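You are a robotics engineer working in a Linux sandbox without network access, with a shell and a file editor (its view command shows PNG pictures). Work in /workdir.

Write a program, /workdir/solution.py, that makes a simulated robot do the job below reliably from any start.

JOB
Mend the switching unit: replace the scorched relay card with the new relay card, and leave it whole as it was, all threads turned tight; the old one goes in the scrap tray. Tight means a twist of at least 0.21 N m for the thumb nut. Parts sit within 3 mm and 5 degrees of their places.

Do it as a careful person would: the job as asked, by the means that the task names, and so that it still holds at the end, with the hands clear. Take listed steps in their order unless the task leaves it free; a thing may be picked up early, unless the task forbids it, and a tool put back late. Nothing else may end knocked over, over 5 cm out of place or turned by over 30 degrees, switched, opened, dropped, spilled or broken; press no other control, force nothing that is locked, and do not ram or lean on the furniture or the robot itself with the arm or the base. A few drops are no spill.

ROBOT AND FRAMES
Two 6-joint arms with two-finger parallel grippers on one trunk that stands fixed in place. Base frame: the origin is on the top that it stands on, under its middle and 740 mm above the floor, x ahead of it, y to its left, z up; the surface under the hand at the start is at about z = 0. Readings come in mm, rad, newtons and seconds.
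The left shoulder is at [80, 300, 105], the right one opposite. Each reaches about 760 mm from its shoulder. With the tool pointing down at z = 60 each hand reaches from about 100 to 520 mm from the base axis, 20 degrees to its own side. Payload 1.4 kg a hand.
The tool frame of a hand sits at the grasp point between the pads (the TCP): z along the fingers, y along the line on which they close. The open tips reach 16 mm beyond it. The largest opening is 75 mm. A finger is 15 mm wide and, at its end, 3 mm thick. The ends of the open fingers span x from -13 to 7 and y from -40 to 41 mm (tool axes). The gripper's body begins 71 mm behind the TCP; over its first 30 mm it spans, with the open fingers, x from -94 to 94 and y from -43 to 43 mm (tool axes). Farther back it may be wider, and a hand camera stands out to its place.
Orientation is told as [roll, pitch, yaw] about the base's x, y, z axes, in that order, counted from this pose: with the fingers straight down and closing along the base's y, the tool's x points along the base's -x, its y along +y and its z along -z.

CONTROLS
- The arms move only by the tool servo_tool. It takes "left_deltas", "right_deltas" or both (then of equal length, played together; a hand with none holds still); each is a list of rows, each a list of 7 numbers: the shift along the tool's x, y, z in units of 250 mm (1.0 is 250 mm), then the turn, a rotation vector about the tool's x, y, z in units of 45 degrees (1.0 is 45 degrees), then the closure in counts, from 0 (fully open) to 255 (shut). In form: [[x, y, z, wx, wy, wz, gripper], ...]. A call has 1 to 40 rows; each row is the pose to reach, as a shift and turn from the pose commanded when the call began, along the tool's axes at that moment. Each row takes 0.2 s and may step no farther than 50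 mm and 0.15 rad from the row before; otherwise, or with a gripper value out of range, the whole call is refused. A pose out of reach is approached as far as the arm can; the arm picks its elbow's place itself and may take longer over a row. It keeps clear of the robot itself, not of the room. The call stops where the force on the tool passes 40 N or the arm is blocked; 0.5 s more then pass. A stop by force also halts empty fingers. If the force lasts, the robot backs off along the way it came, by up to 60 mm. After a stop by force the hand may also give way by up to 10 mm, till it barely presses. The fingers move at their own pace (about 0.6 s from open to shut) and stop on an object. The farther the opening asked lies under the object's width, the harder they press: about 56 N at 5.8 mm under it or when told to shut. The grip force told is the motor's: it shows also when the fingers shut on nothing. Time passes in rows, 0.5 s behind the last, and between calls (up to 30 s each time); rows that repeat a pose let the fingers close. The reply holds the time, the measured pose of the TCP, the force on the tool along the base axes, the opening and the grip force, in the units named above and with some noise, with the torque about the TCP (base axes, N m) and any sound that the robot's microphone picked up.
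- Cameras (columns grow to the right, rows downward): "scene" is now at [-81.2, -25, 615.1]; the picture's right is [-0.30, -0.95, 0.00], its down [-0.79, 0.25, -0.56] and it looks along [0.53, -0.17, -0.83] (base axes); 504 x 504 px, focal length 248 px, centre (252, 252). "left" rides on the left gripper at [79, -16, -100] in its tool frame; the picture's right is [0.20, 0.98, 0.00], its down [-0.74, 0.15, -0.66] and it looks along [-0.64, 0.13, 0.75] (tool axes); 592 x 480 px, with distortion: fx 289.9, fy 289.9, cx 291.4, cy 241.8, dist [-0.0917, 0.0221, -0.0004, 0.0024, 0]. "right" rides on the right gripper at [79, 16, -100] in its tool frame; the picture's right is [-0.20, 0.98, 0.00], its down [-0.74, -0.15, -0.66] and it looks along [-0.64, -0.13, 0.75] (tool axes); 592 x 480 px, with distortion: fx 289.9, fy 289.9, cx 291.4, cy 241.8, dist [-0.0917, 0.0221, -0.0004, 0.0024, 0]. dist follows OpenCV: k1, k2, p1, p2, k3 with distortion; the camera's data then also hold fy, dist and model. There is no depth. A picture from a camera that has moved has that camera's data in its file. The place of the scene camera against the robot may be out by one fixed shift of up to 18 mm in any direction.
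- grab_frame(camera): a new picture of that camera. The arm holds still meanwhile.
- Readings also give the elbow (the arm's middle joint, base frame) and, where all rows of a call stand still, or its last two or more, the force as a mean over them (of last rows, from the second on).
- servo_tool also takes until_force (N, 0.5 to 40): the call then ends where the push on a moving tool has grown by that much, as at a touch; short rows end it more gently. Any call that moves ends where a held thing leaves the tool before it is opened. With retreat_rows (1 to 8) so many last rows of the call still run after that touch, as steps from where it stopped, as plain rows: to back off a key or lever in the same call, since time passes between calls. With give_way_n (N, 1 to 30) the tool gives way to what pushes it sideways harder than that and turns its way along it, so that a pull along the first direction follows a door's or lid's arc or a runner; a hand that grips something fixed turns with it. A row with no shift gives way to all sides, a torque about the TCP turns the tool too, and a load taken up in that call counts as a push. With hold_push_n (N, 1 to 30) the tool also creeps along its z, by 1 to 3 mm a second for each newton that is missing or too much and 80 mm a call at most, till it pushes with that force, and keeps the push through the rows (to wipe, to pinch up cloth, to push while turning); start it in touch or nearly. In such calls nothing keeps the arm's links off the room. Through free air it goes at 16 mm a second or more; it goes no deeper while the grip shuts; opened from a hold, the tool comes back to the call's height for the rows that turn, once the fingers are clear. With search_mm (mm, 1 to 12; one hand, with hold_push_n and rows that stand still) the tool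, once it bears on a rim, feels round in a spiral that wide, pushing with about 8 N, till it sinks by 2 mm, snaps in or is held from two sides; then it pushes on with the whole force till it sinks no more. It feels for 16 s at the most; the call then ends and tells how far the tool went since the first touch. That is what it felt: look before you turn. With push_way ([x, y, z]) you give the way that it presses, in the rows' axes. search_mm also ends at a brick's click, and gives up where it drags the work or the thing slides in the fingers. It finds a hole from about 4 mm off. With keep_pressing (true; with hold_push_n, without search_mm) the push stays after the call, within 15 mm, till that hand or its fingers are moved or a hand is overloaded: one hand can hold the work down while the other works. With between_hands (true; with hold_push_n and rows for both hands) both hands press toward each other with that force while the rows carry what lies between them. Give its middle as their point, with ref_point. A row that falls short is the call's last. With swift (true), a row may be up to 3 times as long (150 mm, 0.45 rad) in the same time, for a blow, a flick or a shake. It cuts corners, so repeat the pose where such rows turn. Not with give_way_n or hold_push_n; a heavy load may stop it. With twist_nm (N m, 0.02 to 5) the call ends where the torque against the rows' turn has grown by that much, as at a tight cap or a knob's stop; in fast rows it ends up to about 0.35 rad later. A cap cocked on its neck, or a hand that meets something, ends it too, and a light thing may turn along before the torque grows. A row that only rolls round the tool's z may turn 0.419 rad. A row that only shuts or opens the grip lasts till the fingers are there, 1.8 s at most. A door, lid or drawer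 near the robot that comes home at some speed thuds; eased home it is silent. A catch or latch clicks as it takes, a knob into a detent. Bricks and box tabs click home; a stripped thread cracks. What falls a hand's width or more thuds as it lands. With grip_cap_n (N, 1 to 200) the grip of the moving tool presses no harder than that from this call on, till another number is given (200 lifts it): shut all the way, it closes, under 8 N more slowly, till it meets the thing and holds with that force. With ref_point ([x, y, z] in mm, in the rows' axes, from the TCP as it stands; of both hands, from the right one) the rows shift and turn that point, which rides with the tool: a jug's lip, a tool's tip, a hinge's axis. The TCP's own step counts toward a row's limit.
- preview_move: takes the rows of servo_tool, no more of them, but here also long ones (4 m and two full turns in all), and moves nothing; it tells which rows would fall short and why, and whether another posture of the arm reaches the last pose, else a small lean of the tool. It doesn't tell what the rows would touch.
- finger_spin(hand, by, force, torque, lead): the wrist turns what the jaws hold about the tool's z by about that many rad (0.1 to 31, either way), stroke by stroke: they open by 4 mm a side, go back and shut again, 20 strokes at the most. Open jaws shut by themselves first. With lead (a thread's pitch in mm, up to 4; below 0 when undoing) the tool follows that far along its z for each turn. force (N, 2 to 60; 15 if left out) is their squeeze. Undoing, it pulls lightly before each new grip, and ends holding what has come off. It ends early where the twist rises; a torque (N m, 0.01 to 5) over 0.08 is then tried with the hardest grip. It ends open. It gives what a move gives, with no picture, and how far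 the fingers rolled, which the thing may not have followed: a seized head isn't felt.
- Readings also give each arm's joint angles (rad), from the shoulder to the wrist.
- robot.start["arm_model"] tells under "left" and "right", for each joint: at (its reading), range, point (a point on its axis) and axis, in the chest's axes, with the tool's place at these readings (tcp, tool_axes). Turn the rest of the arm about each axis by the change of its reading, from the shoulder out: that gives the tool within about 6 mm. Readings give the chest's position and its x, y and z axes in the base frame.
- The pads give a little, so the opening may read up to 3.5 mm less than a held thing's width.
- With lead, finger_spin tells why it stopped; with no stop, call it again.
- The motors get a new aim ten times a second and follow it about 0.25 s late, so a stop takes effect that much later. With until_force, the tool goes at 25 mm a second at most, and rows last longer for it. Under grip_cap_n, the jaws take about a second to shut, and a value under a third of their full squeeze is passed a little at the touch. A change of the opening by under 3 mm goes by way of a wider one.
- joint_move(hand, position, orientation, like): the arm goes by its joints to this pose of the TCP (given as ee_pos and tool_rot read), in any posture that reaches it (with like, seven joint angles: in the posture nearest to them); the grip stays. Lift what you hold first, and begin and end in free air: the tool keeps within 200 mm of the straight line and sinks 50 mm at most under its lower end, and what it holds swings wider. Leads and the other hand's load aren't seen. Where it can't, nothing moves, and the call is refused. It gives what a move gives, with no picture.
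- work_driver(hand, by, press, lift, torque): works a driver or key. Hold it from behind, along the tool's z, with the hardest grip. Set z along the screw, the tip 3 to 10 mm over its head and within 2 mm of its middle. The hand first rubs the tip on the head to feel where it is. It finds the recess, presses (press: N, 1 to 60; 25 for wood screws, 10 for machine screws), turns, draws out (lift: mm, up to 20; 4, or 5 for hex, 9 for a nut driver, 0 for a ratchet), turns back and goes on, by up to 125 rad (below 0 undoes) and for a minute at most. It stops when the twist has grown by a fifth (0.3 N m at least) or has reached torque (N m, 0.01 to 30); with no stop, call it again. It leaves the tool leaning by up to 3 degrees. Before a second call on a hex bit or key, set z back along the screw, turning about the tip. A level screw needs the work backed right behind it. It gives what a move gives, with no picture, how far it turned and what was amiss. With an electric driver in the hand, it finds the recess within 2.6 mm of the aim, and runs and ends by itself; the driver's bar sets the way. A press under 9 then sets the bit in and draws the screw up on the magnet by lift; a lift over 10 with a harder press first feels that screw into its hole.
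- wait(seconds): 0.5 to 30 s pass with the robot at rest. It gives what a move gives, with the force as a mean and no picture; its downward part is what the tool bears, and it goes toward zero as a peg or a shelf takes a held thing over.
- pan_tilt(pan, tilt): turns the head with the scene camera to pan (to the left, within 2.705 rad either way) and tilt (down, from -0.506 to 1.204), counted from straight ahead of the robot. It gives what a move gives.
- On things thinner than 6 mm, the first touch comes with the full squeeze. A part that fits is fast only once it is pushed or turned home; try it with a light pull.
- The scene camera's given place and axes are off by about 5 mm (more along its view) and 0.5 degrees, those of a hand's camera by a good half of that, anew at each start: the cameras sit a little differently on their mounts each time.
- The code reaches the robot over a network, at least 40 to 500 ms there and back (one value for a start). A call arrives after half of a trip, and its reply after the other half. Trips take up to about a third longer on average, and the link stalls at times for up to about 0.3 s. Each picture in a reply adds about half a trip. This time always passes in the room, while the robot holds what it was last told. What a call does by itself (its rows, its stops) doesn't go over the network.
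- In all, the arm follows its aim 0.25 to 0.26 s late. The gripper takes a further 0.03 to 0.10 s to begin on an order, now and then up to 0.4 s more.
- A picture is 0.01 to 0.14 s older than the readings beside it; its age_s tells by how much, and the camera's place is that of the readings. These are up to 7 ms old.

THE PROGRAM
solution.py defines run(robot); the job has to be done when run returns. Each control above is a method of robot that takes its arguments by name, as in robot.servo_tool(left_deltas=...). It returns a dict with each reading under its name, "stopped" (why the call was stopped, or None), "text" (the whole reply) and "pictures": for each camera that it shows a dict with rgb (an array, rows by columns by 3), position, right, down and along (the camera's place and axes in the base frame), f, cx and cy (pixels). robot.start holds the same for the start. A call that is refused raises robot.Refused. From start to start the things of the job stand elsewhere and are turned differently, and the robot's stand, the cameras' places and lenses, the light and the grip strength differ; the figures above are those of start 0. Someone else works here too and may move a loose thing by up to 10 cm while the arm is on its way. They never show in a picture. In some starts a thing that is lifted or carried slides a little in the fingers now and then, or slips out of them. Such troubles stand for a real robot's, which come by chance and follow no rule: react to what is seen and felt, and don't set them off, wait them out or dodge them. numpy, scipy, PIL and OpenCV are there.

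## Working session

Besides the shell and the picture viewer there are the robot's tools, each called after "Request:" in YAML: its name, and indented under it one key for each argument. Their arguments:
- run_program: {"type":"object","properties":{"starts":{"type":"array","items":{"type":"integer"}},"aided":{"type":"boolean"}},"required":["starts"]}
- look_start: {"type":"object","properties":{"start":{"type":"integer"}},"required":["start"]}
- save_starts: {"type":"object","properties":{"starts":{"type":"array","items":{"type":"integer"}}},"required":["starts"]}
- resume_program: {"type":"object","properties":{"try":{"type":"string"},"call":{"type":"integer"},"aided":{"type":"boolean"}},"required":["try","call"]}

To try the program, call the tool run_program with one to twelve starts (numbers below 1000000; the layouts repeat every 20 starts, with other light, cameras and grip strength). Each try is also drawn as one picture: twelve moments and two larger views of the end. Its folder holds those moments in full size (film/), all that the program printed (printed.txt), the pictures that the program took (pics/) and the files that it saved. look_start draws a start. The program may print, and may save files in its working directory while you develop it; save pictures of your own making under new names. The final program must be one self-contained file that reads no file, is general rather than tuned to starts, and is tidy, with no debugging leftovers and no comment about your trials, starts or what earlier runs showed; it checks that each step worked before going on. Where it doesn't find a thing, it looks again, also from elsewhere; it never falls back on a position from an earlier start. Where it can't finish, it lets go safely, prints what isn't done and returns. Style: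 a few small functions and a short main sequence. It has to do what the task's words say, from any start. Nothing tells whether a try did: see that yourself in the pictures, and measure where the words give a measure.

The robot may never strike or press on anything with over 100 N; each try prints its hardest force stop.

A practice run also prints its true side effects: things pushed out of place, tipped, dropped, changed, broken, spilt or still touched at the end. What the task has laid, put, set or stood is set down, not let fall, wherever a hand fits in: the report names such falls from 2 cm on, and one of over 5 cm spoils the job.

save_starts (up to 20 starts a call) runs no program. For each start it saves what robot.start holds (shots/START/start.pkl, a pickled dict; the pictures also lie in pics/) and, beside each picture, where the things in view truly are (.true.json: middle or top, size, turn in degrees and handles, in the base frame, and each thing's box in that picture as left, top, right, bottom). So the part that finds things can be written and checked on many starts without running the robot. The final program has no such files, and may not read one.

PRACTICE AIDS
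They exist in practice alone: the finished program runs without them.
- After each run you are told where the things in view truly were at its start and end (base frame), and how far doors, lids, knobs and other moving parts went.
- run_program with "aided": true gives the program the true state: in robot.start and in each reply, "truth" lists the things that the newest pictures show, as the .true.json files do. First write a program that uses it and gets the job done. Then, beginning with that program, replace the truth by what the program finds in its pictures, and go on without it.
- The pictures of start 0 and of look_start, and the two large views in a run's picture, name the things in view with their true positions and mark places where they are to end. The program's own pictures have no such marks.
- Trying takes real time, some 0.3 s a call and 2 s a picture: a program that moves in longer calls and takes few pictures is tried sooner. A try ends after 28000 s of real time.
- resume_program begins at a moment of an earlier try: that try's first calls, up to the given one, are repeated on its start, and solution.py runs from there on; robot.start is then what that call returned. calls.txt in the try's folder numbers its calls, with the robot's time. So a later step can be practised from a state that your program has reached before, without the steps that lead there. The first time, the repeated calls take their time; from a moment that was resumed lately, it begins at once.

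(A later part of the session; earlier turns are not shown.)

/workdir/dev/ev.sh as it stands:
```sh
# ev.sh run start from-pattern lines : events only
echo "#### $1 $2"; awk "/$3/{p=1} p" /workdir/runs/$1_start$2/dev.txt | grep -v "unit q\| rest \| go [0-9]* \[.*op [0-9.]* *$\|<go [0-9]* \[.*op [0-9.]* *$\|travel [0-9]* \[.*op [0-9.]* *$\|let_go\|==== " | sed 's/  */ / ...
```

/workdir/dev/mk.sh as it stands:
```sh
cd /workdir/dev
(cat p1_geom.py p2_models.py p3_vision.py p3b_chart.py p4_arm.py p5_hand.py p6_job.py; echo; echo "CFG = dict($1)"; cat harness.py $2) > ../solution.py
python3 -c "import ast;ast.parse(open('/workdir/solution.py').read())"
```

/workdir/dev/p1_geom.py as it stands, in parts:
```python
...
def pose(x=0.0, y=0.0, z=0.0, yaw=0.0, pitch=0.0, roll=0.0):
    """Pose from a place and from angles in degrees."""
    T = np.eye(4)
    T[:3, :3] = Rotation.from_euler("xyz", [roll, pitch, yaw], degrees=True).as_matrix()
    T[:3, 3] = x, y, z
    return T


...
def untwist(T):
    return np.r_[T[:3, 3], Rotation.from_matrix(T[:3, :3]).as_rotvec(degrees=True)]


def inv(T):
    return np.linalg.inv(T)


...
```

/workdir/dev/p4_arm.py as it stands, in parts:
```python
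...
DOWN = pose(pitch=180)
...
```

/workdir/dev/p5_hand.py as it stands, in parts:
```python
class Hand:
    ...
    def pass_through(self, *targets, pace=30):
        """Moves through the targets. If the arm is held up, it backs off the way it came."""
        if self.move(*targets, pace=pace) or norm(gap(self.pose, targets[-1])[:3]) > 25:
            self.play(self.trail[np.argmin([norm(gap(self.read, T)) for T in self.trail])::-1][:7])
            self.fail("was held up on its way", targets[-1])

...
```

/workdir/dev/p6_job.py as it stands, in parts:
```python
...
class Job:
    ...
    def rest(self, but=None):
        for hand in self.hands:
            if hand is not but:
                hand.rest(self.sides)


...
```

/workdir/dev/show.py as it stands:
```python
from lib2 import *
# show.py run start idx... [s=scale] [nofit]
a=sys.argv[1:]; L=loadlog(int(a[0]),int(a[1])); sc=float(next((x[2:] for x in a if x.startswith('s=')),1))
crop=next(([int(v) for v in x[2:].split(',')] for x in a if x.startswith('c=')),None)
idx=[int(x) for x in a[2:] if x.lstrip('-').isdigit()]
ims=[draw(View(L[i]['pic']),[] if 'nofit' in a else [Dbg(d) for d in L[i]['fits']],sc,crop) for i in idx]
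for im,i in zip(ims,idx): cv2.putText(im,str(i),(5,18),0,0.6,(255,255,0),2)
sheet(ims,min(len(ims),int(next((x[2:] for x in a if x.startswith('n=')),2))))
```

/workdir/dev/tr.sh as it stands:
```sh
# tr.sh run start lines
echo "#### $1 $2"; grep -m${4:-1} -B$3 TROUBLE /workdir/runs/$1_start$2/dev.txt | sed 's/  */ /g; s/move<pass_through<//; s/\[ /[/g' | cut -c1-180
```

Request:
run_program:
  starts: [104,111,120,121,122,123,124,125,126,127,128,131]
  aided: true

```text
start 104: the program ran to its end; ended at 911 s after 547 calls; force stops 0; side effects: none; picture: runs/021_start104/film.png
truly, at the start (base frame, mm): relay card middle [296.0, 238.0, 13.0], turned 103.0 degrees; clear guard middle [238.0, -92.0, 68.0], turned -90.0 degrees; link plug middle [238.0, -40.0, 50.0], turned -90.0 degrees; thumb nut middle [238.0, 6.0, 79.0], turned -90.0 degrees; link plug middle [238.0, -144.0, 50.0], turned -90.0 degrees; thumb nut middle [238.0, -190.0, 79.0], turned -90.0 degrees; scorched relay card middle [238.0, -92.0, 41.0], turned -90.0 degrees; scrap tray middle [191.0, -411.0, 15.0], turned -92.0 degrees; leaflet middle [448.0, -72.0, 133.0], turned -100.0 degrees
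truly, at the end (base frame, mm): relay card middle [238.0, -93.0, 41.0], turned -90.0 degrees; clear guard middle [239.0, -92.0, 67.0], turned -90.0 degrees; link plug middle [238.0, -40.0, 50.0], turned -90.0 degrees; thumb nut middle [238.0, 6.0, 79.0], turned -49.0 degrees; link plug middle [238.0, -144.0, 50.0], turned -90.0 degrees; thumb nut middle [238.0, -190.0, 79.0], turned -2.0 degrees; scorched relay card middle [192.0, -411.0, 15.0], turned -92.0 degrees; scrap tray top [191.0, -411.0, 4.0], turned -92.0 degrees; scrap tray middle [191.0, -411.0, 15.0], turned -92.0 degrees; leaflet middle [448.0, -72.0, 133.0], turned -100.0 degrees
The switching unit is mended.
calls 547 pics 107 real 764 cpu 85 last step 16

start 111: the program ran to its end; ended at 978 s after 558 calls; force stops 0; side effects: none; picture: runs/021_start111/film.png
truly, at the start (base frame, mm): relay card middle [206.0, 112.0, 18.0], turned -163.0 degrees; clear guard middle [238.0, -92.0, 68.0], turned -90.0 degrees; link plug middle [238.0, -40.0, 50.0], turned -90.0 degrees; thumb nut middle [238.0, 6.0, 79.0], turned -90.0 degrees; link plug middle [238.0, -144.0, 50.0], turned -90.0 degrees; thumb nut middle [238.0, -190.0, 79.0], turned -90.0 degrees; scorched relay card middle [238.0, -92.0, 41.0], turned -90.0 degrees; scrap tray top [309.0, -384.0, 4.0], turned -71.0 degrees; scrap tray middle [309.0, -384.0, 15.0], turned -71.0 degrees; leaflet middle [476.0, -29.0, 133.0], turned -75.0 degrees
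truly, at the end (base frame, mm): relay card middle [238.0, -92.0, 41.0], turned -90.0 degrees; clear guard middle [239.0, -92.0, 67.0], turned -90.0 degrees; link plug middle [238.0, -40.0, 50.0], turned -90.0 degrees; thumb nut middle [238.0, 6.0, 79.0], turned -21.0 degrees; link plug middle [238.0, -144.0, 50.0], turned -90.0 degrees; thumb nut middle [238.0, -190.0, 79.0], turned 11.0 degrees; scorched relay card middle [307.0, -384.0, 15.0], turned 108.0 degrees; scrap tray top [309.0, -384.0, 4.0], turned -71.0 degrees; scrap tray middle [309.0, -384.0, 15.0], turned -71.0 degrees; leaflet middle [476.0, -29.0, 133.0], turned -75.0 degrees
The switching unit is mended.
calls 558 pics 107 real 829 cpu 103 last step 16

start 120: the program ran to its end; ended at 1113 s after 533 calls; force stops 0; side effects: none; picture: runs/021_start120/film.png
truly, at the start (base frame, mm): relay card middle [286.0, 124.0, 18.0], turned 172.0 degrees; clear guard middle [238.0, -92.0, 68.0], turned -90.0 degrees; link plug middle [238.0, -40.0, 50.0], turned -90.0 degrees; thumb nut middle [238.0, 6.0, 79.0], turned -90.0 degrees; link plug middle [238.0, -144.0, 50.0], turned -90.0 degrees; thumb nut middle [238.0, -190.0, 79.0], turned -90.0 degrees; scorched relay card middle [238.0, -92.0, 41.0], turned -90.0 degrees; scrap tray top [285.0, -374.0, 4.0], turned -117.0 degrees; scrap tray middle [285.0, -374.0, 15.0], turned -117.0 degrees; leaflet middle [494.0, -28.0, 133.0], turned -83.0 degrees
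truly, at the end (base frame, mm): relay card middle [238.0, -92.0, 41.0], turned -90.0 degrees; clear guard middle [239.0, -93.0, 67.0], turned -90.0 degrees; link plug middle [238.0, -40.0, 50.0], turned -90.0 degrees; thumb nut middle [238.0, 6.0, 79.0], turned -51.0 degrees; link plug middle [238.0, -144.0, 50.0], turned -90.0 degrees; thumb nut middle [238.0, -190.0, 79.0], turned -51.0 degrees; scorched relay card middle [284.0, -376.0, 15.0], turned -118.0 degrees; scrap tray top [285.0, -374.0, 4.0], turned -117.0 degrees; scrap tray middle [285.0, -374.0, 15.0], turned -117.0 degrees; leaflet middle [494.0, -28.0, 133.0], turned -83.0 degrees
The switching unit is mended.
calls 533 pics 104 real 865 cpu 91 last step 16

start 121: the program ran to its end; ended at 894 s after 583 calls; force stops 0; side effects: none; picture: runs/021_start121/film.png
truly, at the start (base frame, mm): relay card middle [403.0, 280.0, 17.0], turned -56.0 degrees; clear guard middle [338.0, 8.0, 68.0], turned -90.0 degrees; link plug middle [338.0, 60.0, 50.0], turned -90.0 degrees; thumb nut middle [338.0, 106.0, 79.0], turned -90.0 degrees; link plug middle [338.0, -44.0, 50.0], turned -90.0 degrees; thumb nut middle [338.0, -90.0, 79.0], turned -90.0 degrees; scorched relay card middle [338.0, 8.0, 41.0], turned -90.0 degrees; scrap tray top [200.0, -209.0, 4.0], turned -98.0 degrees; scrap tray middle [200.0, -209.0, 15.0], turned -98.0 degrees; leaflet middle [577.0, -123.0, 133.0], turned -97.0 degrees
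truly, at the end (base frame, mm): relay card middle [338.0, 8.0, 41.0], turned -90.0 degrees; clear guard middle [337.0, 7.0, 67.0], turned -90.0 degrees; link plug middle [338.0, 60.0, 50.0], turned -90.0 degrees; thumb nut middle [338.0, 106.0, 79.0], turned -46.0 degrees; link plug middle [338.0, -44.0, 50.0], turned -90.0 degrees; thumb nut middle [338.0, -90.0, 79.0], turned -25.0 degrees; scorched relay card middle [201.0, -210.0, 15.0], turned -98.0 degrees; scrap tray top [200.0, -209.0, 4.0], turned -98.0 degrees; scrap tray middle [200.0, -209.0, 15.0], turned -98.0 degrees; leaflet middle [577.0, -123.0, 133.0], turned -97.0 degrees
The switching unit is mended.
calls 583 pics 113 real 718 cpu 65 last step 16

start 122: the program ran to its end; ended at 920 s after 549 calls; force stops 0; side effects: none; picture: runs/021_start122/film.png
truly, at the start (base frame, mm): relay card middle [426.0, 234.0, 11.0], turned 112.0 degrees; clear guard middle [338.0, 58.0, 68.0], turned -90.0 degrees; link plug middle [338.0, 110.0, 50.0], turned -90.0 degrees; thumb nut middle [338.0, 156.0, 79.0], turned -90.0 degrees; link plug middle [338.0, 6.0, 50.0], turned -90.0 degrees; thumb nut middle [338.0, -40.0, 79.0], turned -90.0 degrees; scorched relay card middle [338.0, 58.0, 41.0], turned -90.0 degrees; scrap tray top [223.0, -201.0, 4.0], turned -72.0 degrees; scrap tray middle [223.0, -201.0, 15.0], turned -72.0 degrees; leaflet middle [618.0, 71.0, 133.0], turned -89.0 degrees
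truly, at the end (base frame, mm): relay card middle [338.0, 58.0, 41.0], turned -90.0 degrees; clear guard middle [338.0, 58.0, 67.0], turned -90.0 degrees; link plug middle [338.0, 110.0, 50.0], turned -90.0 degrees; thumb nut middle [338.0, 156.0, 79.0], turned 11.0 degrees; link plug middle [338.0, 6.0, 50.0], turned -90.0 degrees; thumb nut middle [338.0, -40.0, 79.0], turned -18.0 degrees; scorched relay card middle [224.0, -202.0, 15.0], turned -72.0 degrees; scrap tray top [223.0, -201.0, 4.0], turned -72.0 degrees; scrap tray middle [223.0, -201.0, 15.0], turned -72.0 degrees
The switching unit is mended.
calls 549 pics 114 real 873 cpu 118 last step 16

start 123: the program ran to its end; ended at 1011 s after 551 calls; force stops 0; side effects: none; picture: runs/021_start123/film.png
truly, at the start (base frame, mm): relay card middle [271.0, 212.0, 13.0], turned 8.0 degrees; clear guard middle [338.0, 58.0, 68.0], turned -90.0 degrees; link plug middle [338.0, 110.0, 50.0], turned -90.0 degrees; thumb nut middle [338.0, 156.0, 79.0], turned -90.0 degrees; link plug middle [338.0, 6.0, 50.0], turned -90.0 degrees; thumb nut middle [338.0, -40.0, 79.0], turned -90.0 degrees; scorched relay card middle [338.0, 58.0, 41.0], turned -90.0 degrees; scrap tray top [247.0, -194.0, 4.0], turned -95.0 degrees; scrap tray middle [247.0, -194.0, 15.0], turned -95.0 degrees; leaflet middle [568.0, 3.0, 133.0], turned -75.0 degrees
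truly, at the end (base frame, mm): relay card middle [338.0, 58.0, 41.0], turned -90.0 degrees; clear guard middle [338.0, 58.0, 67.0], turned -90.0 degrees; link plug middle [338.0, 110.0, 50.0], turned -90.0 degrees; thumb nut middle [338.0, 156.0, 79.0], turned -167.0 degrees; link plug middle [338.0, 6.0, 50.0], turned -90.0 degrees; thumb nut middle [338.0, -40.0, 79.0], turned 24.0 degrees; scorched relay card middle [245.0, -193.0, 15.0], turned -96.0 degrees; scrap tray top [247.0, -194.0, 4.0], turned -95.0 degrees; scrap tray middle [247.0, -194.0, 15.0], turned -95.0 degrees; leaflet middle [568.0, 3.0, 133.0], turned -75.0 degrees
The switching unit is mended.
calls 551 pics 106 real 772 cpu 62 last step 16

start 124: the program ran to its end; ended at 995 s after 545 calls; force stops 0; side effects: none; picture: runs/021_start124/film.png
truly, at the start (base frame, mm): relay card middle [296.0, 238.0, 13.0], turned 103.0 degrees; clear guard middle [238.0, -92.0, 68.0], turned -90.0 degrees; link plug middle [238.0, -40.0, 50.0], turned -90.0 degrees; thumb nut middle [238.0, 6.0, 79.0], turned -90.0 degrees; link plug middle [238.0, -144.0, 50.0], turned -90.0 degrees; thumb nut middle [238.0, -190.0, 79.0], turned -90.0 degrees; scorched relay card middle [238.0, -92.0, 41.0], turned -90.0 degrees; scrap tray top [191.0, -411.0, 4.0], turned -92.0 degrees; scrap tray middle [191.0, -411.0, 15.0], turned -92.0 degrees; leaflet middle [448.0, -72.0, 133.0], turned -100.0 degrees
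truly, at the end (base frame, mm): relay card middle [238.0, -92.0, 41.0], turned -90.0 degrees; clear guard middle [238.0, -93.0, 68.0], turned -90.0 degrees; link plug middle [238.0, -40.0, 50.0], turned -90.0 degrees; thumb nut middle [83.0, 168.0, 8.0], turned -146.0 degrees; link plug middle [238.0, -144.0, 50.0], turned -90.0 degrees; thumb nut middle [271.0, -290.0, 8.0], turned 50.0 degrees; scorched relay card middle [191.0, -411.0, 15.0], turned -92.0 degrees; scrap tray top [191.0, -411.0, 4.0], turned -92.0 degrees; scrap tray middle [191.0, -411.0, 15.0], turned -92.0 degrees; leaflet middle [448.0, -72.0, 133.0], turned -100.0 degrees
Mishap: the guard slipped out of the fingers.
Mishap: the left thumb nut is no longer where it was.
Mishap: the left thumb nut is nowhere to be seen.
Mishap: the left thumb nut is nowhere to be seen.
Mishap: the left thumb nut is nowhere to be seen.
Mishap: the left thumb nut is nowhere to be seen.
Mishap: the left thumb nut is nowhere to be seen.
Not done: screwing on the left thumb nut; screwing on the right thumb nut; finding the unit, the tray and the new card
calls 545 pics 132 real 809 cpu 99 last step 14

start 125: the program ran to its end; ended at 1079 s after 572 calls; force stops 0; side effects: none; picture: runs/021_start125/film.png
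truly, at the start (base frame, mm): relay card middle [145.0, 167.0, 13.0], turned 139.0 degrees; clear guard middle [238.0, -92.0, 68.0], turned -90.0 degrees; link plug middle [238.0, -40.0, 50.0], turned -90.0 degrees; thumb nut middle [238.0, 6.0, 79.0], turned -90.0 degrees; link plug middle [238.0, -144.0, 50.0], turned -90.0 degrees; thumb nut middle [238.0, -190.0, 79.0], turned -90.0 degrees; scorched relay card middle [238.0, -92.0, 41.0], turned -90.0 degrees; scrap tray top [269.0, -361.0, 4.0], turned -115.0 degrees; scrap tray middle [269.0, -361.0, 15.0], turned -115.0 degrees; leaflet middle [467.0, 32.0, 133.0], turned -82.0 degrees
truly, at the end (base frame, mm): relay card middle [238.0, -92.0, 41.0], turned -90.0 degrees; clear guard middle [238.0, -92.0, 67.0], turned -90.0 degrees; link plug middle [238.0, -40.0, 50.0], turned -90.0 degrees; thumb nut middle [238.0, 6.0, 79.0], turned -33.0 degrees; link plug middle [238.0, -144.0, 50.0], turned -90.0 degrees; thumb nut middle [238.0, -190.0, 79.0], turned -19.0 degrees; scorched relay card middle [269.0, -361.0, 15.0], turned -115.0 degrees; scrap tray top [269.0, -361.0, 4.0], turned -115.0 degrees; scrap tray middle [269.0, -361.0, 15.0], turned -115.0 degrees; leaflet middle [467.0, 32.0, 133.0], turned -82.0 degrees
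Mishap: the right hand was held up on its way.
Mishap: the left hand does not see both the guard and its seat.
The switching unit is mended.
calls 572 pics 116 real 881 cpu 122 last step 16

start 126: the program ran to its end; ended at 1181 s after 594 calls; force stops 0; side effects: none; picture: runs/021_start126/film.png
truly, at the start (base frame, mm): relay card middle [266.0, 337.0, 13.0], turned 109.0 degrees; clear guard middle [338.0, 58.0, 68.0], turned -90.0 degrees; link plug middle [338.0, 110.0, 50.0], turned -90.0 degrees; thumb nut middle [338.0, 156.0, 79.0], turned -90.0 degrees; link plug middle [338.0, 6.0, 50.0], turned -90.0 degrees; thumb nut middle [338.0, -40.0, 79.0], turned -90.0 degrees; scorched relay card middle [338.0, 58.0, 41.0], turned -90.0 degrees; scrap tray top [357.0, -264.0, 4.0], turned -96.0 degrees; scrap tray middle [357.0, -264.0, 15.0], turned -96.0 degrees; leaflet middle [602.0, 38.0, 133.0], turned -90.0 degrees
truly, at the end (base frame, mm): relay card middle [338.0, 58.0, 41.0], turned -90.0 degrees; clear guard middle [338.0, 58.0, 67.0], turned -90.0 degrees; link plug middle [338.0, 110.0, 50.0], turned -90.0 degrees; thumb nut middle [338.0, 156.0, 79.0], turned 11.0 degrees; link plug middle [338.0, 6.0, 50.0], turned -90.0 degrees; thumb nut middle [338.0, -40.0, 79.0], turned 29.0 degrees; scorched relay card middle [357.0, -264.0, 15.0], turned -96.0 degrees; scrap tray top [357.0, -264.0, 4.0], turned -96.0 degrees; scrap tray middle [357.0, -264.0, 15.0], turned -96.0 degrees
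Mishap: the left hand did not get to its place.
The switching unit is mended.
calls 594 pics 121 real 972 cpu 170 last step 16

start 127: the program ran to its end; ended at 849 s after 529 calls; force stops 0; side effects: none; picture: runs/021_start127/film.png
truly, at the start (base frame, mm): relay card middle [299.0, 432.0, 17.0], turned -144.0 degrees; clear guard middle [338.0, 108.0, 68.0], turned -90.0 degrees; link plug middle [338.0, 160.0, 50.0], turned -90.0 degrees; thumb nut middle [338.0, 206.0, 79.0], turned -90.0 degrees; link plug middle [338.0, 56.0, 50.0], turned -90.0 degrees; thumb nut middle [338.0, 10.0, 79.0], turned -90.0 degrees; scorched relay card middle [338.0, 108.0, 41.0], turned -90.0 degrees; scrap tray top [332.0, -217.0, 4.0], turned -97.0 degrees; scrap tray middle [332.0, -217.0, 15.0], turned -97.0 degrees; leaflet middle [545.0, 100.0, 133.0], turned -85.0 degrees
truly, at the end (base frame, mm): relay card middle [338.0, 108.0, 41.0], turned -90.0 degrees; clear guard middle [338.0, 109.0, 67.0], turned -90.0 degrees; link plug middle [338.0, 160.0, 50.0], turned -90.0 degrees; thumb nut middle [338.0, 206.0, 79.0], turned 41.0 degrees; link plug middle [338.0, 56.0, 50.0], turned -90.0 degrees; thumb nut middle [338.0, 10.0, 79.0], turned -143.0 degrees; scorched relay card middle [331.0, -219.0, 15.0], turned -97.0 degrees; scrap tray top [332.0, -217.0, 4.0], turned -97.0 degrees; scrap tray middle [332.0, -217.0, 15.0], turned -97.0 degrees; leaflet middle [545.0, 100.0, 133.0], turned -85.0 degrees
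The switching unit is mended.
calls 529 pics 106 real 674 cpu 64 last step 16

start 128: the program ran to its end; ended at 974 s after 536 calls; force stops 0; side effects: none; picture: runs/021_start128/film.png
truly, at the start (base frame, mm): relay card middle [264.0, 292.0, 13.0], turned -165.0 degrees; clear guard middle [338.0, 108.0, 68.0], turned -90.0 degrees; link plug middle [338.0, 160.0, 50.0], turned -90.0 degrees; thumb nut middle [338.0, 206.0, 79.0], turned -90.0 degrees; link plug middle [338.0, 56.0, 50.0], turned -90.0 degrees; thumb nut middle [338.0, 10.0, 79.0], turned -90.0 degrees; scorched relay card middle [338.0, 108.0, 41.0], turned -90.0 degrees; scrap tray top [265.0, -210.0, 4.0], turned -86.0 degrees; scrap tray middle [265.0, -210.0, 15.0], turned -86.0 degrees; leaflet middle [572.0, 53.0, 133.0], turned -94.0 degrees
truly, at the end (base frame, mm): relay card middle [339.0, 108.0, 41.0], turned -90.0 degrees; clear guard middle [339.0, 107.0, 67.0], turned -90.0 degrees; link plug middle [338.0, 160.0, 50.0], turned -90.0 degrees; thumb nut middle [338.0, 206.0, 79.0], turned -21.0 degrees; link plug middle [338.0, 56.0, 50.0], turned -90.0 degrees; thumb nut middle [338.0, 10.0, 79.0], turned -141.0 degrees; scorched relay card middle [267.0, -211.0, 15.0], turned -86.0 degrees; scrap tray top [265.0, -210.0, 4.0], turned -86.0 degrees; scrap tray middle [265.0, -210.0, 15.0], turned -86.0 degrees; leaflet middle [572.0, 53.0, 133.0], turned -94.0 degrees
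The switching unit is mended.
calls 536 pics 109 real 792 cpu 68 last step 16

start 131: the program ran to its end; ended at 919 s after 557 calls; force stops 0; side effects: none; picture: runs/021_start131/film.png
truly, at the start (base frame, mm): relay card middle [206.0, 112.0, 18.0], turned -163.0 degrees; clear guard middle [238.0, -92.0, 68.0], turned -90.0 degrees; link plug middle [238.0, -40.0, 50.0], turned -90.0 degrees; thumb nut middle [238.0, 6.0, 79.0], turned -90.0 degrees; link plug middle [238.0, -144.0, 50.0], turned -90.0 degrees; thumb nut middle [238.0, -190.0, 79.0], turned -90.0 degrees; scorched relay card middle [238.0, -92.0, 41.0], turned -90.0 degrees; scrap tray top [309.0, -384.0, 4.0], turned -71.0 degrees; scrap tray middle [309.0, -384.0, 15.0], turned -71.0 degrees; leaflet middle [476.0, -29.0, 133.0], turned -75.0 degrees
truly, at the end (base frame, mm): relay card middle [239.0, -92.0, 41.0], turned -90.0 degrees; clear guard middle [239.0, -93.0, 67.0], turned -90.0 degrees; link plug middle [238.0, -40.0, 50.0], turned -90.0 degrees; thumb nut middle [238.0, 6.0, 79.0], turned -168.0 degrees; link plug middle [238.0, -144.0, 50.0], turned -90.0 degrees; thumb nut middle [238.0, -190.0, 79.0], turned 26.0 degrees; scorched relay card middle [307.0, -385.0, 15.0], turned 108.0 degrees; scrap tray top [309.0, -384.0, 4.0], turned -71.0 degrees; scrap tray middle [309.0, -384.0, 15.0], turned -71.0 degrees; leaflet middle [476.0, -29.0, 133.0], turned -75.0 degrees
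The switching unit is mended.
calls 557 pics 107 real 823 cpu 91 last step 16
```

```bash
cd /workdir/dev && grep -n "thumb nut" ../runs/021_start124/dev.txt | sed 's/  */ /g' | cut -c1-200 | head -30; sh ev.sh 021 124 "step 14" 50
```

```text
45:==== step 4 lay_aside left thumb nut call 25 real 94 cpu 16
53: left thumb nut q0.94 n93 [ 0. 97.8 72.5 0.1 -0.3 -0. ] d [ 0. -0.2 -3.1 0.1 -0.3 0. ] err [ 0. -0.2 0.6] true yaw 0.0 tilt 0
57: left thumb nut q1.00 n98 [ 0.1 98.1 72.8 0.2 0.2 0. ] d [ 0.1 0.1 -2.8 0.2 0.2 0. ] err [0.1 0.1 0.9] true yaw 0.0 tilt 0
109: plan left thumb nut 10.3 right [-0. 0. 19. 0. 0. 0.] [132. 72. 0. 0. 0. -30.2]
113: left thumb nut q0.90 n80 [-112.4 173. 42. 0.4 1.8 -29.8] d [ 0.9 -0.5 -0.4 0.9 1.4 0. ] err [-1.2 0.8 2.1] true yaw -53.0 tilt 0
122: left thumb nut q0.99 n97 [-110.1 171.8 0.6 0.2 0.4 -30.3] d [ 1.4 -1.4 0.6 0.3 0.3 -0. ] err [-0. -0.3 -0.3] true yaw -53.0 tilt 0
123:==== step 5 lay_aside right thumb nut call 92 real 165 cpu 19
131: right thumb nut q0.98 n96 [ 0. -98.1 72.4 -0.1 -0.2 0. ] d [ 0. -0.1 -3.3 -0.1 -0.2 0. ] err [-0. -0.1 0.5] true yaw 0.0 tilt 0
135: right thumb nut q1.00 n98 [ 0. -97.9 72.5 0.2 -0. -0. ] d [ 0. 0.1 -3.2 0.2 -0. 0. ] err [0. 0.1 0.6] true yaw 0.0 tilt 0
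193: plan right thumb nut 9.4 right [-0. 0. 19. 0. 0. 0.] [ 276. -300. 0. 0. 0. 119.8]
197: right thumb nut q0.90 n82 [ 32.9 -200.5 41. 0. 1.6 120.1] d [ 0.3 -0.4 -0.6 -1.6 -0.9 -0. ] err [ 1.8 -0.3 1.1] true yaw 140.0 tilt 0
205: right thumb nut q0.93 n89 [ 33. -198.5 0.4 -0.1 0.4 120.1] d [-1.6 -0.5 0.4 -0.3 -0.3 -0. ] err [-0.1 -0.4 -0.5] true yaw 140.0 tilt 0
620:==== step 14 screw_on left thumb nut call 405 real 634 cpu 82
626: left thumb nut q0.04 n3 [-112.4 177.8 0.1 -0.2 -0.1 -30.3] d [-2.3 6. -0.6 -0.6 -0.3 0. ] err [ 25.6 -49.2 -0.8] true yaw -55.0 tilt 0
627: left thumb nut q0.91 n91 [-123. 197.2 -0.9 -1.9 -0.9 -30.3] d [-12.9 25.5 -1.5 -2.4 -0.1 0. ] err [ 15. -29.6 -1.8] true yaw -55.0 tilt 0
628: plan left thumb nut 4.7 left [-0. -0. 19. 0. 0. 30.] [244.1 -3.7 72. -0. 0. -30.2]
635: left thumb nut q0.00 n0 [-123. 197.2 -0.9 -1.9 -0.9 -30.3] d [ 0. 0. -0. -0. -0. -0.] err [ 32. -62.6 -1.8] true yaw -56.0 tilt 0
636: left thumb nut q0.00 n0 [-123. 197.2 -0.9 -1.9 -0.9 -30.3] d [ 0. 0. -0. -0. -0. -0.] err [ 32. -62.6 -1.8] true yaw -56.0 tilt 0
637:!!!! TROUBLE the left thumb nut is no longer where it was
638:==== step 14 screw_on left thumb nut call 414 real 646 cpu 83
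639:!!!! SEARCH left thumb nut
674:!!!! TROUBLE the left thumb nut is nowhere to be seen
676:==== step 14 screw_on left thumb nut call 441 real 681 cpu 86
677:!!!! SEARCH left thumb nut
711:!!!! TROUBLE the left thumb nut is nowhere to be seen
712:==== step 14 screw_on left thumb nut call 466 real 713 cpu 89
713:!!!! SEARCH left thumb nut
748:!!!! TROUBLE the left thumb nut is nowhere to be seen
750:==== step 14 screw_on left thumb nut call 493 real 750 cpu 92
751:!!!! SEARCH left thumb nut
#### 021 124
406 t716 R rest 24 [216.7 -470.1 170.9 0.5 -3.2 -47 ] op 71.3 
409 PIC 90 left look<close_look
 left thumb nut q0.04 n3 [-112.4 177.8 0.1 -0.2 -0.1 -30.3] d [-2.3 6 -0.6 -0.6 -0.3 0 ] err [25.6 -49.2 -0.8] true yaw -55.0 tilt 0
 left thumb nut q0.91 n91 [-123 197.2 -0.9 -1.9 -0.9 -30.3] d [-12.9 25.5 -1.5 -2.4 -0.1 0 ] err [15 -29.6 -1.8] true yaw -55.0 tilt 0
 plan left thumb nut 4.7 left [0 0 19 0 0 30.] [244.1 -3.7 72 0 0 -30.2]
414 PIC 91 left look<reach_round
 left thumb nut q0.00 n0 [-123 197.2 -0.9 -1.9 -0.9 -30.3] d [0 0 0 0 0 -0.] err [32 -62.6 -1.8] true yaw -56.0 tilt 0
 left thumb nut q0.00 n0 [-123 197.2 -0.9 -1.9 -0.9 -30.3] d [0 0 0 0 0 -0.] err [32 -62.6 -1.8] true yaw -56.0 tilt 0
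!!!! TROUBLE the left thumb nut is no longer where it was
!!!! SEARCH left thumb nut
415 t734 L rest 21 [290.2 272.6 169.7 0.1 -1.7 -6 ] op 47.1 
416 PIC 92 scene survey<charts
419 PIC 93 left look<look_at<charts<search
422 PIC 94 left look<look_at<charts<search
425 PIC 95 left look<look_at<charts<search
426 t754 L rest 6 [290.8 274.2 168.3 0.3 -1.6 -6.3] op 75.0 
429 PIC 96 right look<look_at<charts<search
430 t764 R rest 15 [217.3 -469.6 170 -0.1 -2.9 -47.6] op 74.9 
433 PIC 97 left look<look_at<charts<search
436 PIC 98 left look<look_at<charts<search
437 t780 L rest 7 [286.2 274.4 169.9 -0.2 -1.7 -6.2] op 75.0 
440 PIC 99 right look<look_at<charts<search
!!!! TROUBLE the left thumb nut is nowhere to be seen
441 t788 R rest 12 [216.4 -467.8 170.3 0.2 -2.6 -47.8] op 74.9 
!!!! SEARCH left thumb nut
442 PIC 100 scene survey<charts
445 PIC 101 left look<look_at<charts<search
448 PIC 102 left look<look_at<charts<search
451 PIC 103 left look<look_at<charts<search
452 t807 L rest 5 [290 275.1 170.8 0.1 -2.4 -6 ] op 75.0 
455 PIC 104 right look<look_at<charts<search
456 t816 R rest 15 [218.4 -472.9 170.5 -0.3 -3 -47.1] op 74.9 
459 PIC 105 left look<look_at<charts<search
462 PIC 106 left look<look_at<charts<search
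463 t832 L rest 7 [288.4 275.6 170.9 -0.3 -2.3 -6.3] op 75.0 
466 PIC 107 right look<look_at<charts<search
!!!! TROUBLE the left thumb nut is nowhere to be seen
!!!! SEARCH left thumb nut
467 t840 R rest 13 [215.9 -469.7 167.8 0.1 -2.7 -47.7] op 74.9 
468 PIC 108 scene survey<charts
471 PIC 109 left look<look_at<charts<search
474 PIC 110 left look<look_at<charts<search
477 PIC 111 left look<look_at<charts<search
478 t857 L rest 5 [290.9 272 169.4 0 -1.8 -6.6] op 75.0 
481 PIC 112 right look<look_at<charts<search
482 t866 R rest 14 [215.2 -469.6 169 -0.2 -2.8 -47.4] op 74.9 
485 PIC 113 left look<look_at<charts<search
488 PIC 114 left look<look_at<charts<search
489 t882 L rest 7 [288.4 274.1 171.1 -0.1 -1.8 -6.4] op 75.0 
492 PIC 115 right look<look_at<charts<search
```

```bash
cd /workdir/dev && sh tr.sh 021 125 14 2; sh tr.sh 021 126 14 1
```

```text
#### 021 125
255 PIC 44 right look<set_down<scrap
 unit q0.99 n78 innov [0.3 0. -0. -0. -0. -0. ]
 scorched relay card q0.98 n389 [30.3 -268.3 2.8 0. -0.1 -25.1] d [-0.6 0.2 -0.6 -0. -0.1 0.1] err [-0.7 0.7 -0.6] true yaw -25.0 tilt 0
256 t500 R travel 4 [281.6 -348.6 118.8 0.2 1.1 65.2] F [0.5, -0.5, -1.5] Mz 0.06 op 43.4 
257 PIC 45 right look<check_tray<scrap
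 unit q0.92 n267 innov [0.2 -0. -0. 0. 0. 0. ]
 scrap tray q0.96 n192 [31.1 -268.5 -1.1 -0. -0. -24.7] d [0.6 -0. -0.5 -0. 0. 0.2] err [0.1 0.5 -1.1] true yaw -25.0 tilt 0
 scrap tray q0.96 n192 [31.1 -268.5 -1.1 -0. -0. -24.7] d [4.7 9.1 -0.5 -0. 0. 0.2] err [0.1 0.5 -1.1] true yaw -25.0 tilt 0
 scrap tray q0.96 n192 [31.1 -268.4 -1.1 -0. -0. -24.7] d [-3.6 -9.1 -0.5 -0. 0. 0.2] err [0.1 0.6 -1.1] true yaw -25.0 tilt 0
 overlap 0.99
==== step 10 put_in new relay card call 257 real 420 cpu 57
258 t506 R travel 19 [156.2 173.1 119.2 -0.3 -25.3 139.3] F [-3.0, -12.1, -5.7] Mz -0.06 op 75.1 
259 t507 R go 3 [156.3 173.1 114.7 -0.2 -25.1 139.3] F [0.5, 0.9, -0.2] Mz -0.03 op 75.1 right hand out of reach, approached as far as the arm can: row 1 (row 1: the arm would meet
260 t508 R pass_through<go<close_look 1 [155. 173.6 116.7 -0.2 -25.6 139.4] F [5.2, 12.1, 3.8] Mz 0.07 op 75.1 
!!!! TROUBLE the right hand was held up on its way
--
 unit q0.83 n228 innov [0.2 0. -0.3 0. -0.1 0.1]
 guard q0.79 n216 [-100. -3. 0.9 -0.2 0.7 0.1] d [-0.1 0.1 -0.2 0.1 0.4 0. ] err [-0.9 0. 0.9] true yaw 0.0 tilt 0
385 t728 L go 2 [145.5 -34.7 18. -0.6 -14.2 -89.6] F [-0.5, 2.5, -0.4] Mz 0.02 op 74.7 
386 t730 L jaws<take_hold<pick 1 [145. -35.3 17.8 -0.9 -14.3 -89.5] F [-0.4, 0.5, 1.4] Mz 0.02 op 55.2 
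387 PIC 83 left look<take_hold<pick<put_in
 guard q0.73 n207 [-100.2 -3.4 0.5 -0.1 1. 1. ] d [-0.2 -0.5 -0.4 0. 0.4 1. ] err [0.9 -0.4 0.5] true yaw 1.0 tilt 0
 unit q0.68 n143 innov [-0.8 -0.8 -0.3 0.1 0. -0.1]
388 t733 L go 7 [143. -32. 43.4 -1.1 -12.6 -89.7] F [-0.1, 0.2, -2.3] Mz -0.01 op 55.2 
389 t734 L go 2 [143.8 -34.9 51.2 -0.9 -13.9 -89.7] F [0.8, -2.5, -1.5] Mz -0.02 op 55.2 
390 t736 L travel 8 [245.5 -31.3 124.5 0.1 -15.1 -90.2] F [-2.5, 3.5, -2.8] Mz 0.05 op 55.2 
391 t737 L go 1 [246.2 -30.7 119.6 0.2 -14.5 -90.9] F [-3.2, 5.5, -3.3] Mz -0.03 op 55.2 
392 PIC 84 left look<line_up<put_in
 guard q0.89 n238 [0.4 0.6 102.2 0.1 -0.1 0. ] d [-0.1 0.2 -0.3 0.4 -0.1 0.1] err [2.4 -0.4 -2.8] true yaw 0.0 tilt 1
 unit q0.54 n263 innov [-1.1 -0.3 0.6 -0.2 -0.1 -0. ]
!!!! TROUBLE the left hand does not see both the guard and its seat
#### 021 126
 left link plug q0.99 n147 [-267.9 94.6 0.3 0.7 0.1 0.6] d [-0. -0. 0. 0. 0. 0.] err [1.1 0.4 0.3] true yaw 0.0 tilt 0
 plan left link plug 54.7 left [-0. 0. 31.8 0. 0. 0. ] [344.2 102.2 37. 0. -0. 0.1]
301 t591 L rest 28 [255.1 422.3 166.8 0. -2.2 32.7] F [-4.6, -3.7, -3.4] Mz 0.02 op 75.1 
302 PIC 61 scene survey<lay_aside<pick<put_in
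 unit q0.97 n639 innov [0.3 0. -0.4 -0. 0. 0. ]
303 t627 L travel 23 [78.2 146.6 122. 0.8 14.1 0.8] F [1.4, 1.8, 1.6] Mz -0.09 op 75.1 
304 t629 L go 3 [80.4 143.4 83.3 0.7 14.2 0.9] F [1.0, 0.9, 1.5] Mz 0.01 op 75.1 
305 PIC 62 left look<close_look<pick<lay_aside
 unit q0.00 n0 innov [-1.7 -1. -0. -0.1 -0.5 0.1]
 left link plug q0.88 n133 [-269.7 95.1 1.7 0.8 1. 0.6] d [-1.8 0.5 1.4 0. 0.9 -0. ] err [-0.4 0.9 1.8] true yaw 0.0 tilt 0
 plan left link plug 48.1 left [-0. 0. 31.8 0. 0. 0. ] [156. 72. 0. 0. 0. 0.1]
306 t631 L go 4 [77.8 143.2 72.9 1. 11. 0.3] F [1.4, -0.3, 0.7] Mz -0.01 op 55.8 left hand out of reach, approached as far as the arm can: row 2 (row 2: the arm would meet the robo
307 t632 L go 3 [78. 143.2 69. 1.3 9. 0.2] F [1.4, -1.5, -0.2] Mz 0.0 op 55.8 left hand out of reach, approached as far as the arm can: row 1 (row 1: the arm would meet the robot's
308 t633 L go 3 [77.9 143.4 69. 1.3 9. 0.3] F [0.6, 0.0, 0.7] Mz -0.02 op 55.8 left hand out of reach, approached as far as the arm can: row 1 (row 1: the arm would meet the robot'
!!!! TROUBLE the left hand did not get to its place
```

```bash
cd /workdir/dev && python3 show.py 021 124 90 91 92 93 s=1 n=2 nofit 2>&1 | tail -3; grep -h "out of reach" ../runs/021_start12[56]/dev.txt | cut -c1-420; sh ev.sh 021 126 "step 11" 45
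```

```text
259 t507 R move<pass_through<go 3 [156.3 173.1 114.7  -0.2 -25.1 139.3] F [0.5, 0.9, -0.2] Mz -0.03 op 75.1   right hand out of reach, approached as far as the arm can: row 1 (row 1: the arm would meet the other arm; short by 11.0 mm and 0.0 rad)
306 t631 L move<pass_through<go 4 [ 77.8 143.2  72.9   1.   11.    0.3] F [1.4, -0.3, 0.7] Mz -0.01 op 55.8   left hand out of reach, approached as far as the arm can: row 2 (row 2: the arm would meet the robot's body; short by 8.0 mm and 0.052 rad)
307 t632 L move<pass_through<go 3 [ 78.  143.2  69.    1.3   9.    0.2] F [1.4, -1.5, -0.2] Mz 0.0 op 55.8   left hand out of reach, approached as far as the arm can: row 1 (row 1: the arm would meet the robot's body; short by 4.0 mm and 0.035 rad)
308 t633 L move<pass_through<go 3 [ 77.9 143.4  69.    1.3   9.    0.3] F [0.6, 0.0, 0.7] Mz -0.02 op 55.8   left hand out of reach, approached as far as the arm can: row 1 (row 1: the arm would meet the robot's body; short by 6.0 mm and 0.052 rad)
317 t692 L move<pass_through<go 3 [  74.8  143.6   70.4   -0.5   -0.  -179.9] F [2.7, 0.5, 2.4] Mz -0.09 op 56.2   left hand out of reach, approached as far as the arm can: row 2 (row 2: the arm would meet the robot's body; short by 8.0 mm and 0.0 rad)
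320 t694 L move<pass_through<go 2 [  75.6  143.3   40.5   -0.1    0.3 -179.8] F [0.1, -0.1, 0.6] Mz 0.01 op 56.2   left hand out of reach, approached as far as the arm can: row 2 (row 2: the arm would meet the robot's body; short by 8.0 mm and 0.0 rad)
321 t695 L move<pass_through<go 1 [  75.6  143.3   40.5   -0.1    0.3 -179.8] F [0.9, 0.0, 1.8] Mz -0.02 op 56.2   left hand out of reach, approached as far as the arm can: row 1 (row 1: the arm would meet the robot's body; short by 8.0 mm and 0.0 rad)
322 t696 L move<pass_through<go 1 [  75.6  143.3   40.5   -0.1    0.3 -179.8] F [0.1, 0.7, 0.8] Mz -0.04 op 56.2   left hand out of reach, approached as far as the arm can: row 1 (row 1: the arm would meet the robot's body; short by 7.0 mm and 0.0 rad)
#### 021 126
289 PIC 56 left look<close_look
 left link plug q0.00 n0 [-180.7 59.5 0.1 0.2 0.1 0 ] d [0 0 0 0 0 0.] err [88.3 -34.5 0.1] true yaw 0.0 tilt 0
 left link plug q0.01 n19 [-160.3 56.2 3.6 0.6 4.9 0.1] d [20.4 -3.3 3.6 0.3 4.8 0.1] err [23.9 105.1 3.6] true yaw 0.0 tilt 0
!!!! SEARCH left link plug
290 t556 L rest 23 [253.5 424.7 170.4 0.3 -2.9 32.3] op 75.1 
291 PIC 57 scene survey<charts
294 PIC 58 left look<look_at
 identify False trace [-28.7 28.9 36.1] [([-269, 94, 13.]), -90.0, 0), ([-183, -49, 13.]), -90.0, 0)]
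297 PIC 59 left look<look_at<charts<search
300 PIC 60 left look<look_at
 identify True trace [-260.7 94.4 0 ] [([-269, 94, 13.]), -90.0, 0), ([-183, -49, 13.]), -90.0, 0)]
 left link plug q0.99 n147 [-267.9 94.6 0.3 0.7 0.1 0.6] d [0 0 0 0 0 0.] err [1.1 0.4 0.3] true yaw 0.0 tilt 0
 plan left link plug 54.7 left [0 0 31.8 0 0 0 ] [344.2 102.2 37 0 0 0.1]
301 t591 L rest 28 [255.1 422.3 166.8 0 -2.2 32.7] op 75.1 
302 PIC 61 scene survey<lay_aside
305 PIC 62 left look<close_look
 left link plug q0.88 n133 [-269.7 95.1 1.7 0.8 1 0.6] d [-1.8 0.5 1.4 0 0.9 0 ] err [-0.4 0.9 1.8] true yaw 0.0 tilt 0
 plan left link plug 48.1 left [0 0 31.8 0 0 0 ] [156 72 0 0 0 0.1]
306 t631 L go 4 [77.8 143.2 72.9 1 11 0.3] op 55.8 left hand out of reach, approached as far as the arm can: row 2 (row 2: the arm would meet the robot's body; short by 8
307 t632 L go 3 [78 143.2 69 1.3 9 0.2] op 55.8 left hand out of reach, approached as far as the arm can: row 1 (row 1: the arm would meet the robot's body; short by 4.0 
308 t633 L go 3 [77.9 143.4 69 1.3 9 0.3] op 55.8 left hand out of reach, approached as far as the arm can: row 1 (row 1: the arm would meet the robot's body; short by 6.
!!!! TROUBLE the left hand did not get to its place
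311 PIC 63 left look<close_look
 left link plug q0.88 n128 [-268.3 93.9 1.5 0.4 0.2 0.3] d [1.4 -1.2 -0.3 -0.3 -0.8 -0.3] err [0.8 -0.2 1.5] true yaw 0.0 tilt 0
 plan left link plug 58.5 right [0 -6.5 28.9 0 -26 90 ] [344.2 102.2 37 0 0 0.1]
312 t650 L rest 33 [253.6 422.9 168.2 -0.1 -2.3 32.3] op 74.9 
313 PIC 64 scene survey<lay_aside
316 PIC 65 left look<close_look
 left link plug q0.84 n122 [-268.3 94.2 1.5 0.3 -0.5 0.3] d [-0.1 0.3 0 -0.1 -0.7 0 ] err [0.6 0.1 1.5] true yaw 0.0 tilt 0
 plan left link plug 51.2 left [0 0 31.8 0 0 180 ] [156 72 0 0 0 -179.9]
317 t692 L go 3 [74.8 143.6 70.4 -0.5 0 -179.9] op 56.2 left hand out of reach, approached as far as the arm can: row 2 (row 2: the arm would meet the robot's body; short
319 PIC 66 left look<reach_round
 left link plug q0.84 n127 [-268.5 94 0.9 0.5 -0.3 0 ] d [-0.2 -0.2 -0.6 0.2 0.2 -0.3] err [0.4 -0.1 1 ] true yaw 0.0 tilt 0
320 t694 L go 2 [75.6 143.3 40.5 -0.1 0.3 -179.8] op 56.2 left hand out of reach, approached as far as the arm can: row 2 (row 2: the arm would meet the robot's body; sho
321 t695 L go 1 [75.6 143.3 40.5 -0.1 0.3 -179.8] op 56.2 left hand out of reach, approached as far as the arm can: row 1 (row 1: the arm would meet the robot's body; sho
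322 t696 L go 1 [75.6 143.3 40.5 -0.1 0.3 -179.8] op 56.2 left hand out of reach, approached as far as the arm can: row 1 (row 1: the arm would meet the robot's body; sho
323 t698 L jaws<take_hold<pick 1 [75.9 143.3 40.2 -0.2 0.4 -179.8] op 36.9 
324 PIC 67 left look<take_hold
 left link plug q0.86 n124 [-269.3 93.7 0.5 0.3 0.3 -0.2] d [-0.8 -0.2 -0.4 -0.2 0.5 -0.2] err [-0.2 -0.3 0.6] true yaw 0.0 tilt 1
328 PIC 68 left look<hover<set_down<lay_aside
 left link plug q0.92 n131 [-188.3 24.2 40.5 -0.1 0.5 -179.9] d [0.4 0.1 -0.1 0.1 -0.5 -0.1] err [1.6 0.2 0.6] true yaw 181.0 tilt 1
330 t714 L move<lower<set_down 7 [154.8 70.9 40.5 0.1 1.1 0.7] op 36.8 stopped in row 4 (left hand): the force on the tool changed by as much as was asked; the commanded 
333 PIC 69 left look<set_down<lay_aside<pick
 left link plug q0.96 n140 [-188.9 21.1 0.6 0.1 -0.2 -179.5] d [-0.4 0.2 0.6 -0.1 0.2 0.3] err [0.1 0.1 0.6] true yaw 181.0 tilt 0
 plan left link plug 28.5 left [-3.6 0 32.8 0 -14 0 ] [344.2 102.2 37 0 0 0.1]
```

View /workdir/pics/a.png

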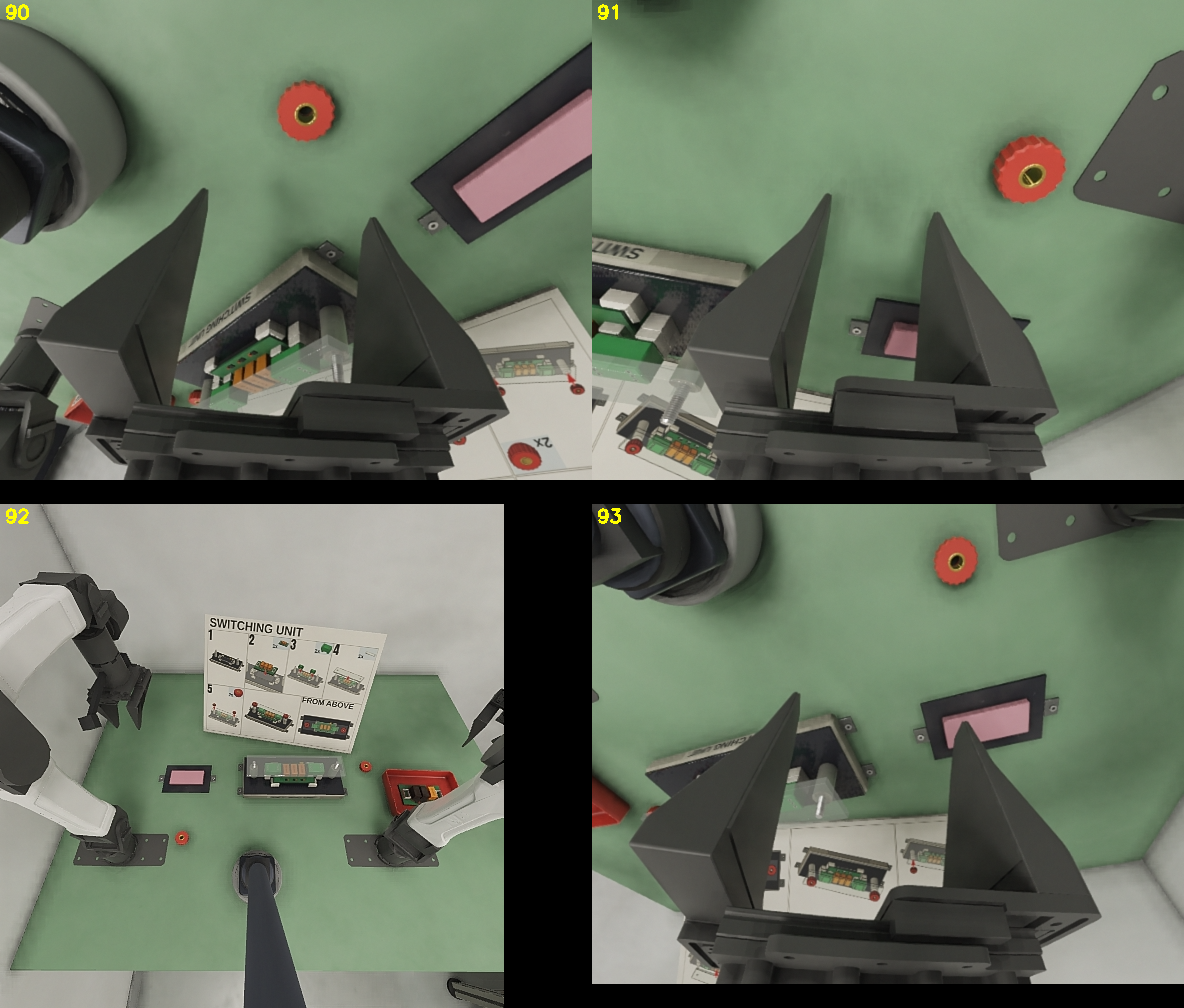

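```bash
cd /workdir/dev && cat > x_probe.py <<'EOF'

def probe(job):
    hand = job.hands[0]; job.rest(but=hand); out = []
    hand.pass_through(pose(250, 200, 130, -30) @ DOWN)
    for bearing in (-85, -45, 0):
        for lean in (-14, 0, 14, 26, 38):
            for turn in (0, 45, 90, -45, -90):
                rows = []; radii = list(range(230, 70, -10))
                Ts = [pose(*hand.arm.foot, 25, bearing) @ pose(r, 0, 0, turn, lean) @ DOWN for r in radii]
                rows = [[*untwist(inv(hand.read) @ T) / hand.ROW_UNITS, 90] for T in Ts]
                try: text = job.robot.preview_move(left_deltas=rows)['text']
                except job.robot.Refused as e: text = 'REFUSED ' + str(e)
                out.append((bearing, lean, turn, radii, Ts, text))
    pickle.dump(out, open('probe.pkl', 'wb'))
def extra(job, steps): return [('probe', probe)]
EOF
sh mk.sh "" x_probe.py
```

```text
(no output)
```

Request:
run_program:
  starts: [1]
  aided: true

```text
start 1: the program ran to its end; ended at 11 s after 78 calls; force stops 0; side effects: none; picture: runs/022_start1/film.png
truly, at the start (base frame, mm): relay card middle [403.0, 280.0, 17.0], turned -56.0 degrees; clear guard middle [338.0, 8.0, 68.0], turned -90.0 degrees; link plug middle [338.0, 60.0, 50.0], turned -90.0 degrees; thumb nut middle [338.0, 106.0, 79.0], turned -90.0 degrees; link plug middle [338.0, -44.0, 50.0], turned -90.0 degrees; thumb nut middle [338.0, -90.0, 79.0], turned -90.0 degrees; scorched relay card middle [338.0, 8.0, 41.0], turned -90.0 degrees; scrap tray top [200.0, -209.0, 4.0], turned -98.0 degrees; scrap tray middle [200.0, -209.0, 15.0], turned -98.0 degrees; leaflet middle [577.0, -123.0, 133.0], turned -97.0 degrees
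truly, at the end (base frame, mm): relay card middle [403.0, 280.0, 17.0], turned -56.0 degrees; clear guard middle [338.0, 8.0, 68.0], turned -90.0 degrees; link plug middle [338.0, 60.0, 50.0], turned -90.0 degrees; thumb nut middle [338.0, 106.0, 79.0], turned -90.0 degrees; link plug middle [338.0, -44.0, 50.0], turned -90.0 degrees; thumb nut middle [338.0, -90.0, 79.0], turned -90.0 degrees; scorched relay card middle [338.0, 8.0, 41.0], turned -90.0 degrees; scrap tray top [200.0, -209.0, 4.0], turned -98.0 degrees; scrap tray middle [200.0, -209.0, 15.0], turned -98.0 degrees; leaflet middle [577.0, -123.0, 133.0], turned -97.0 degrees
The switching unit is mended.
calls 78 pics 0 real 12 cpu 1 last step 1
```

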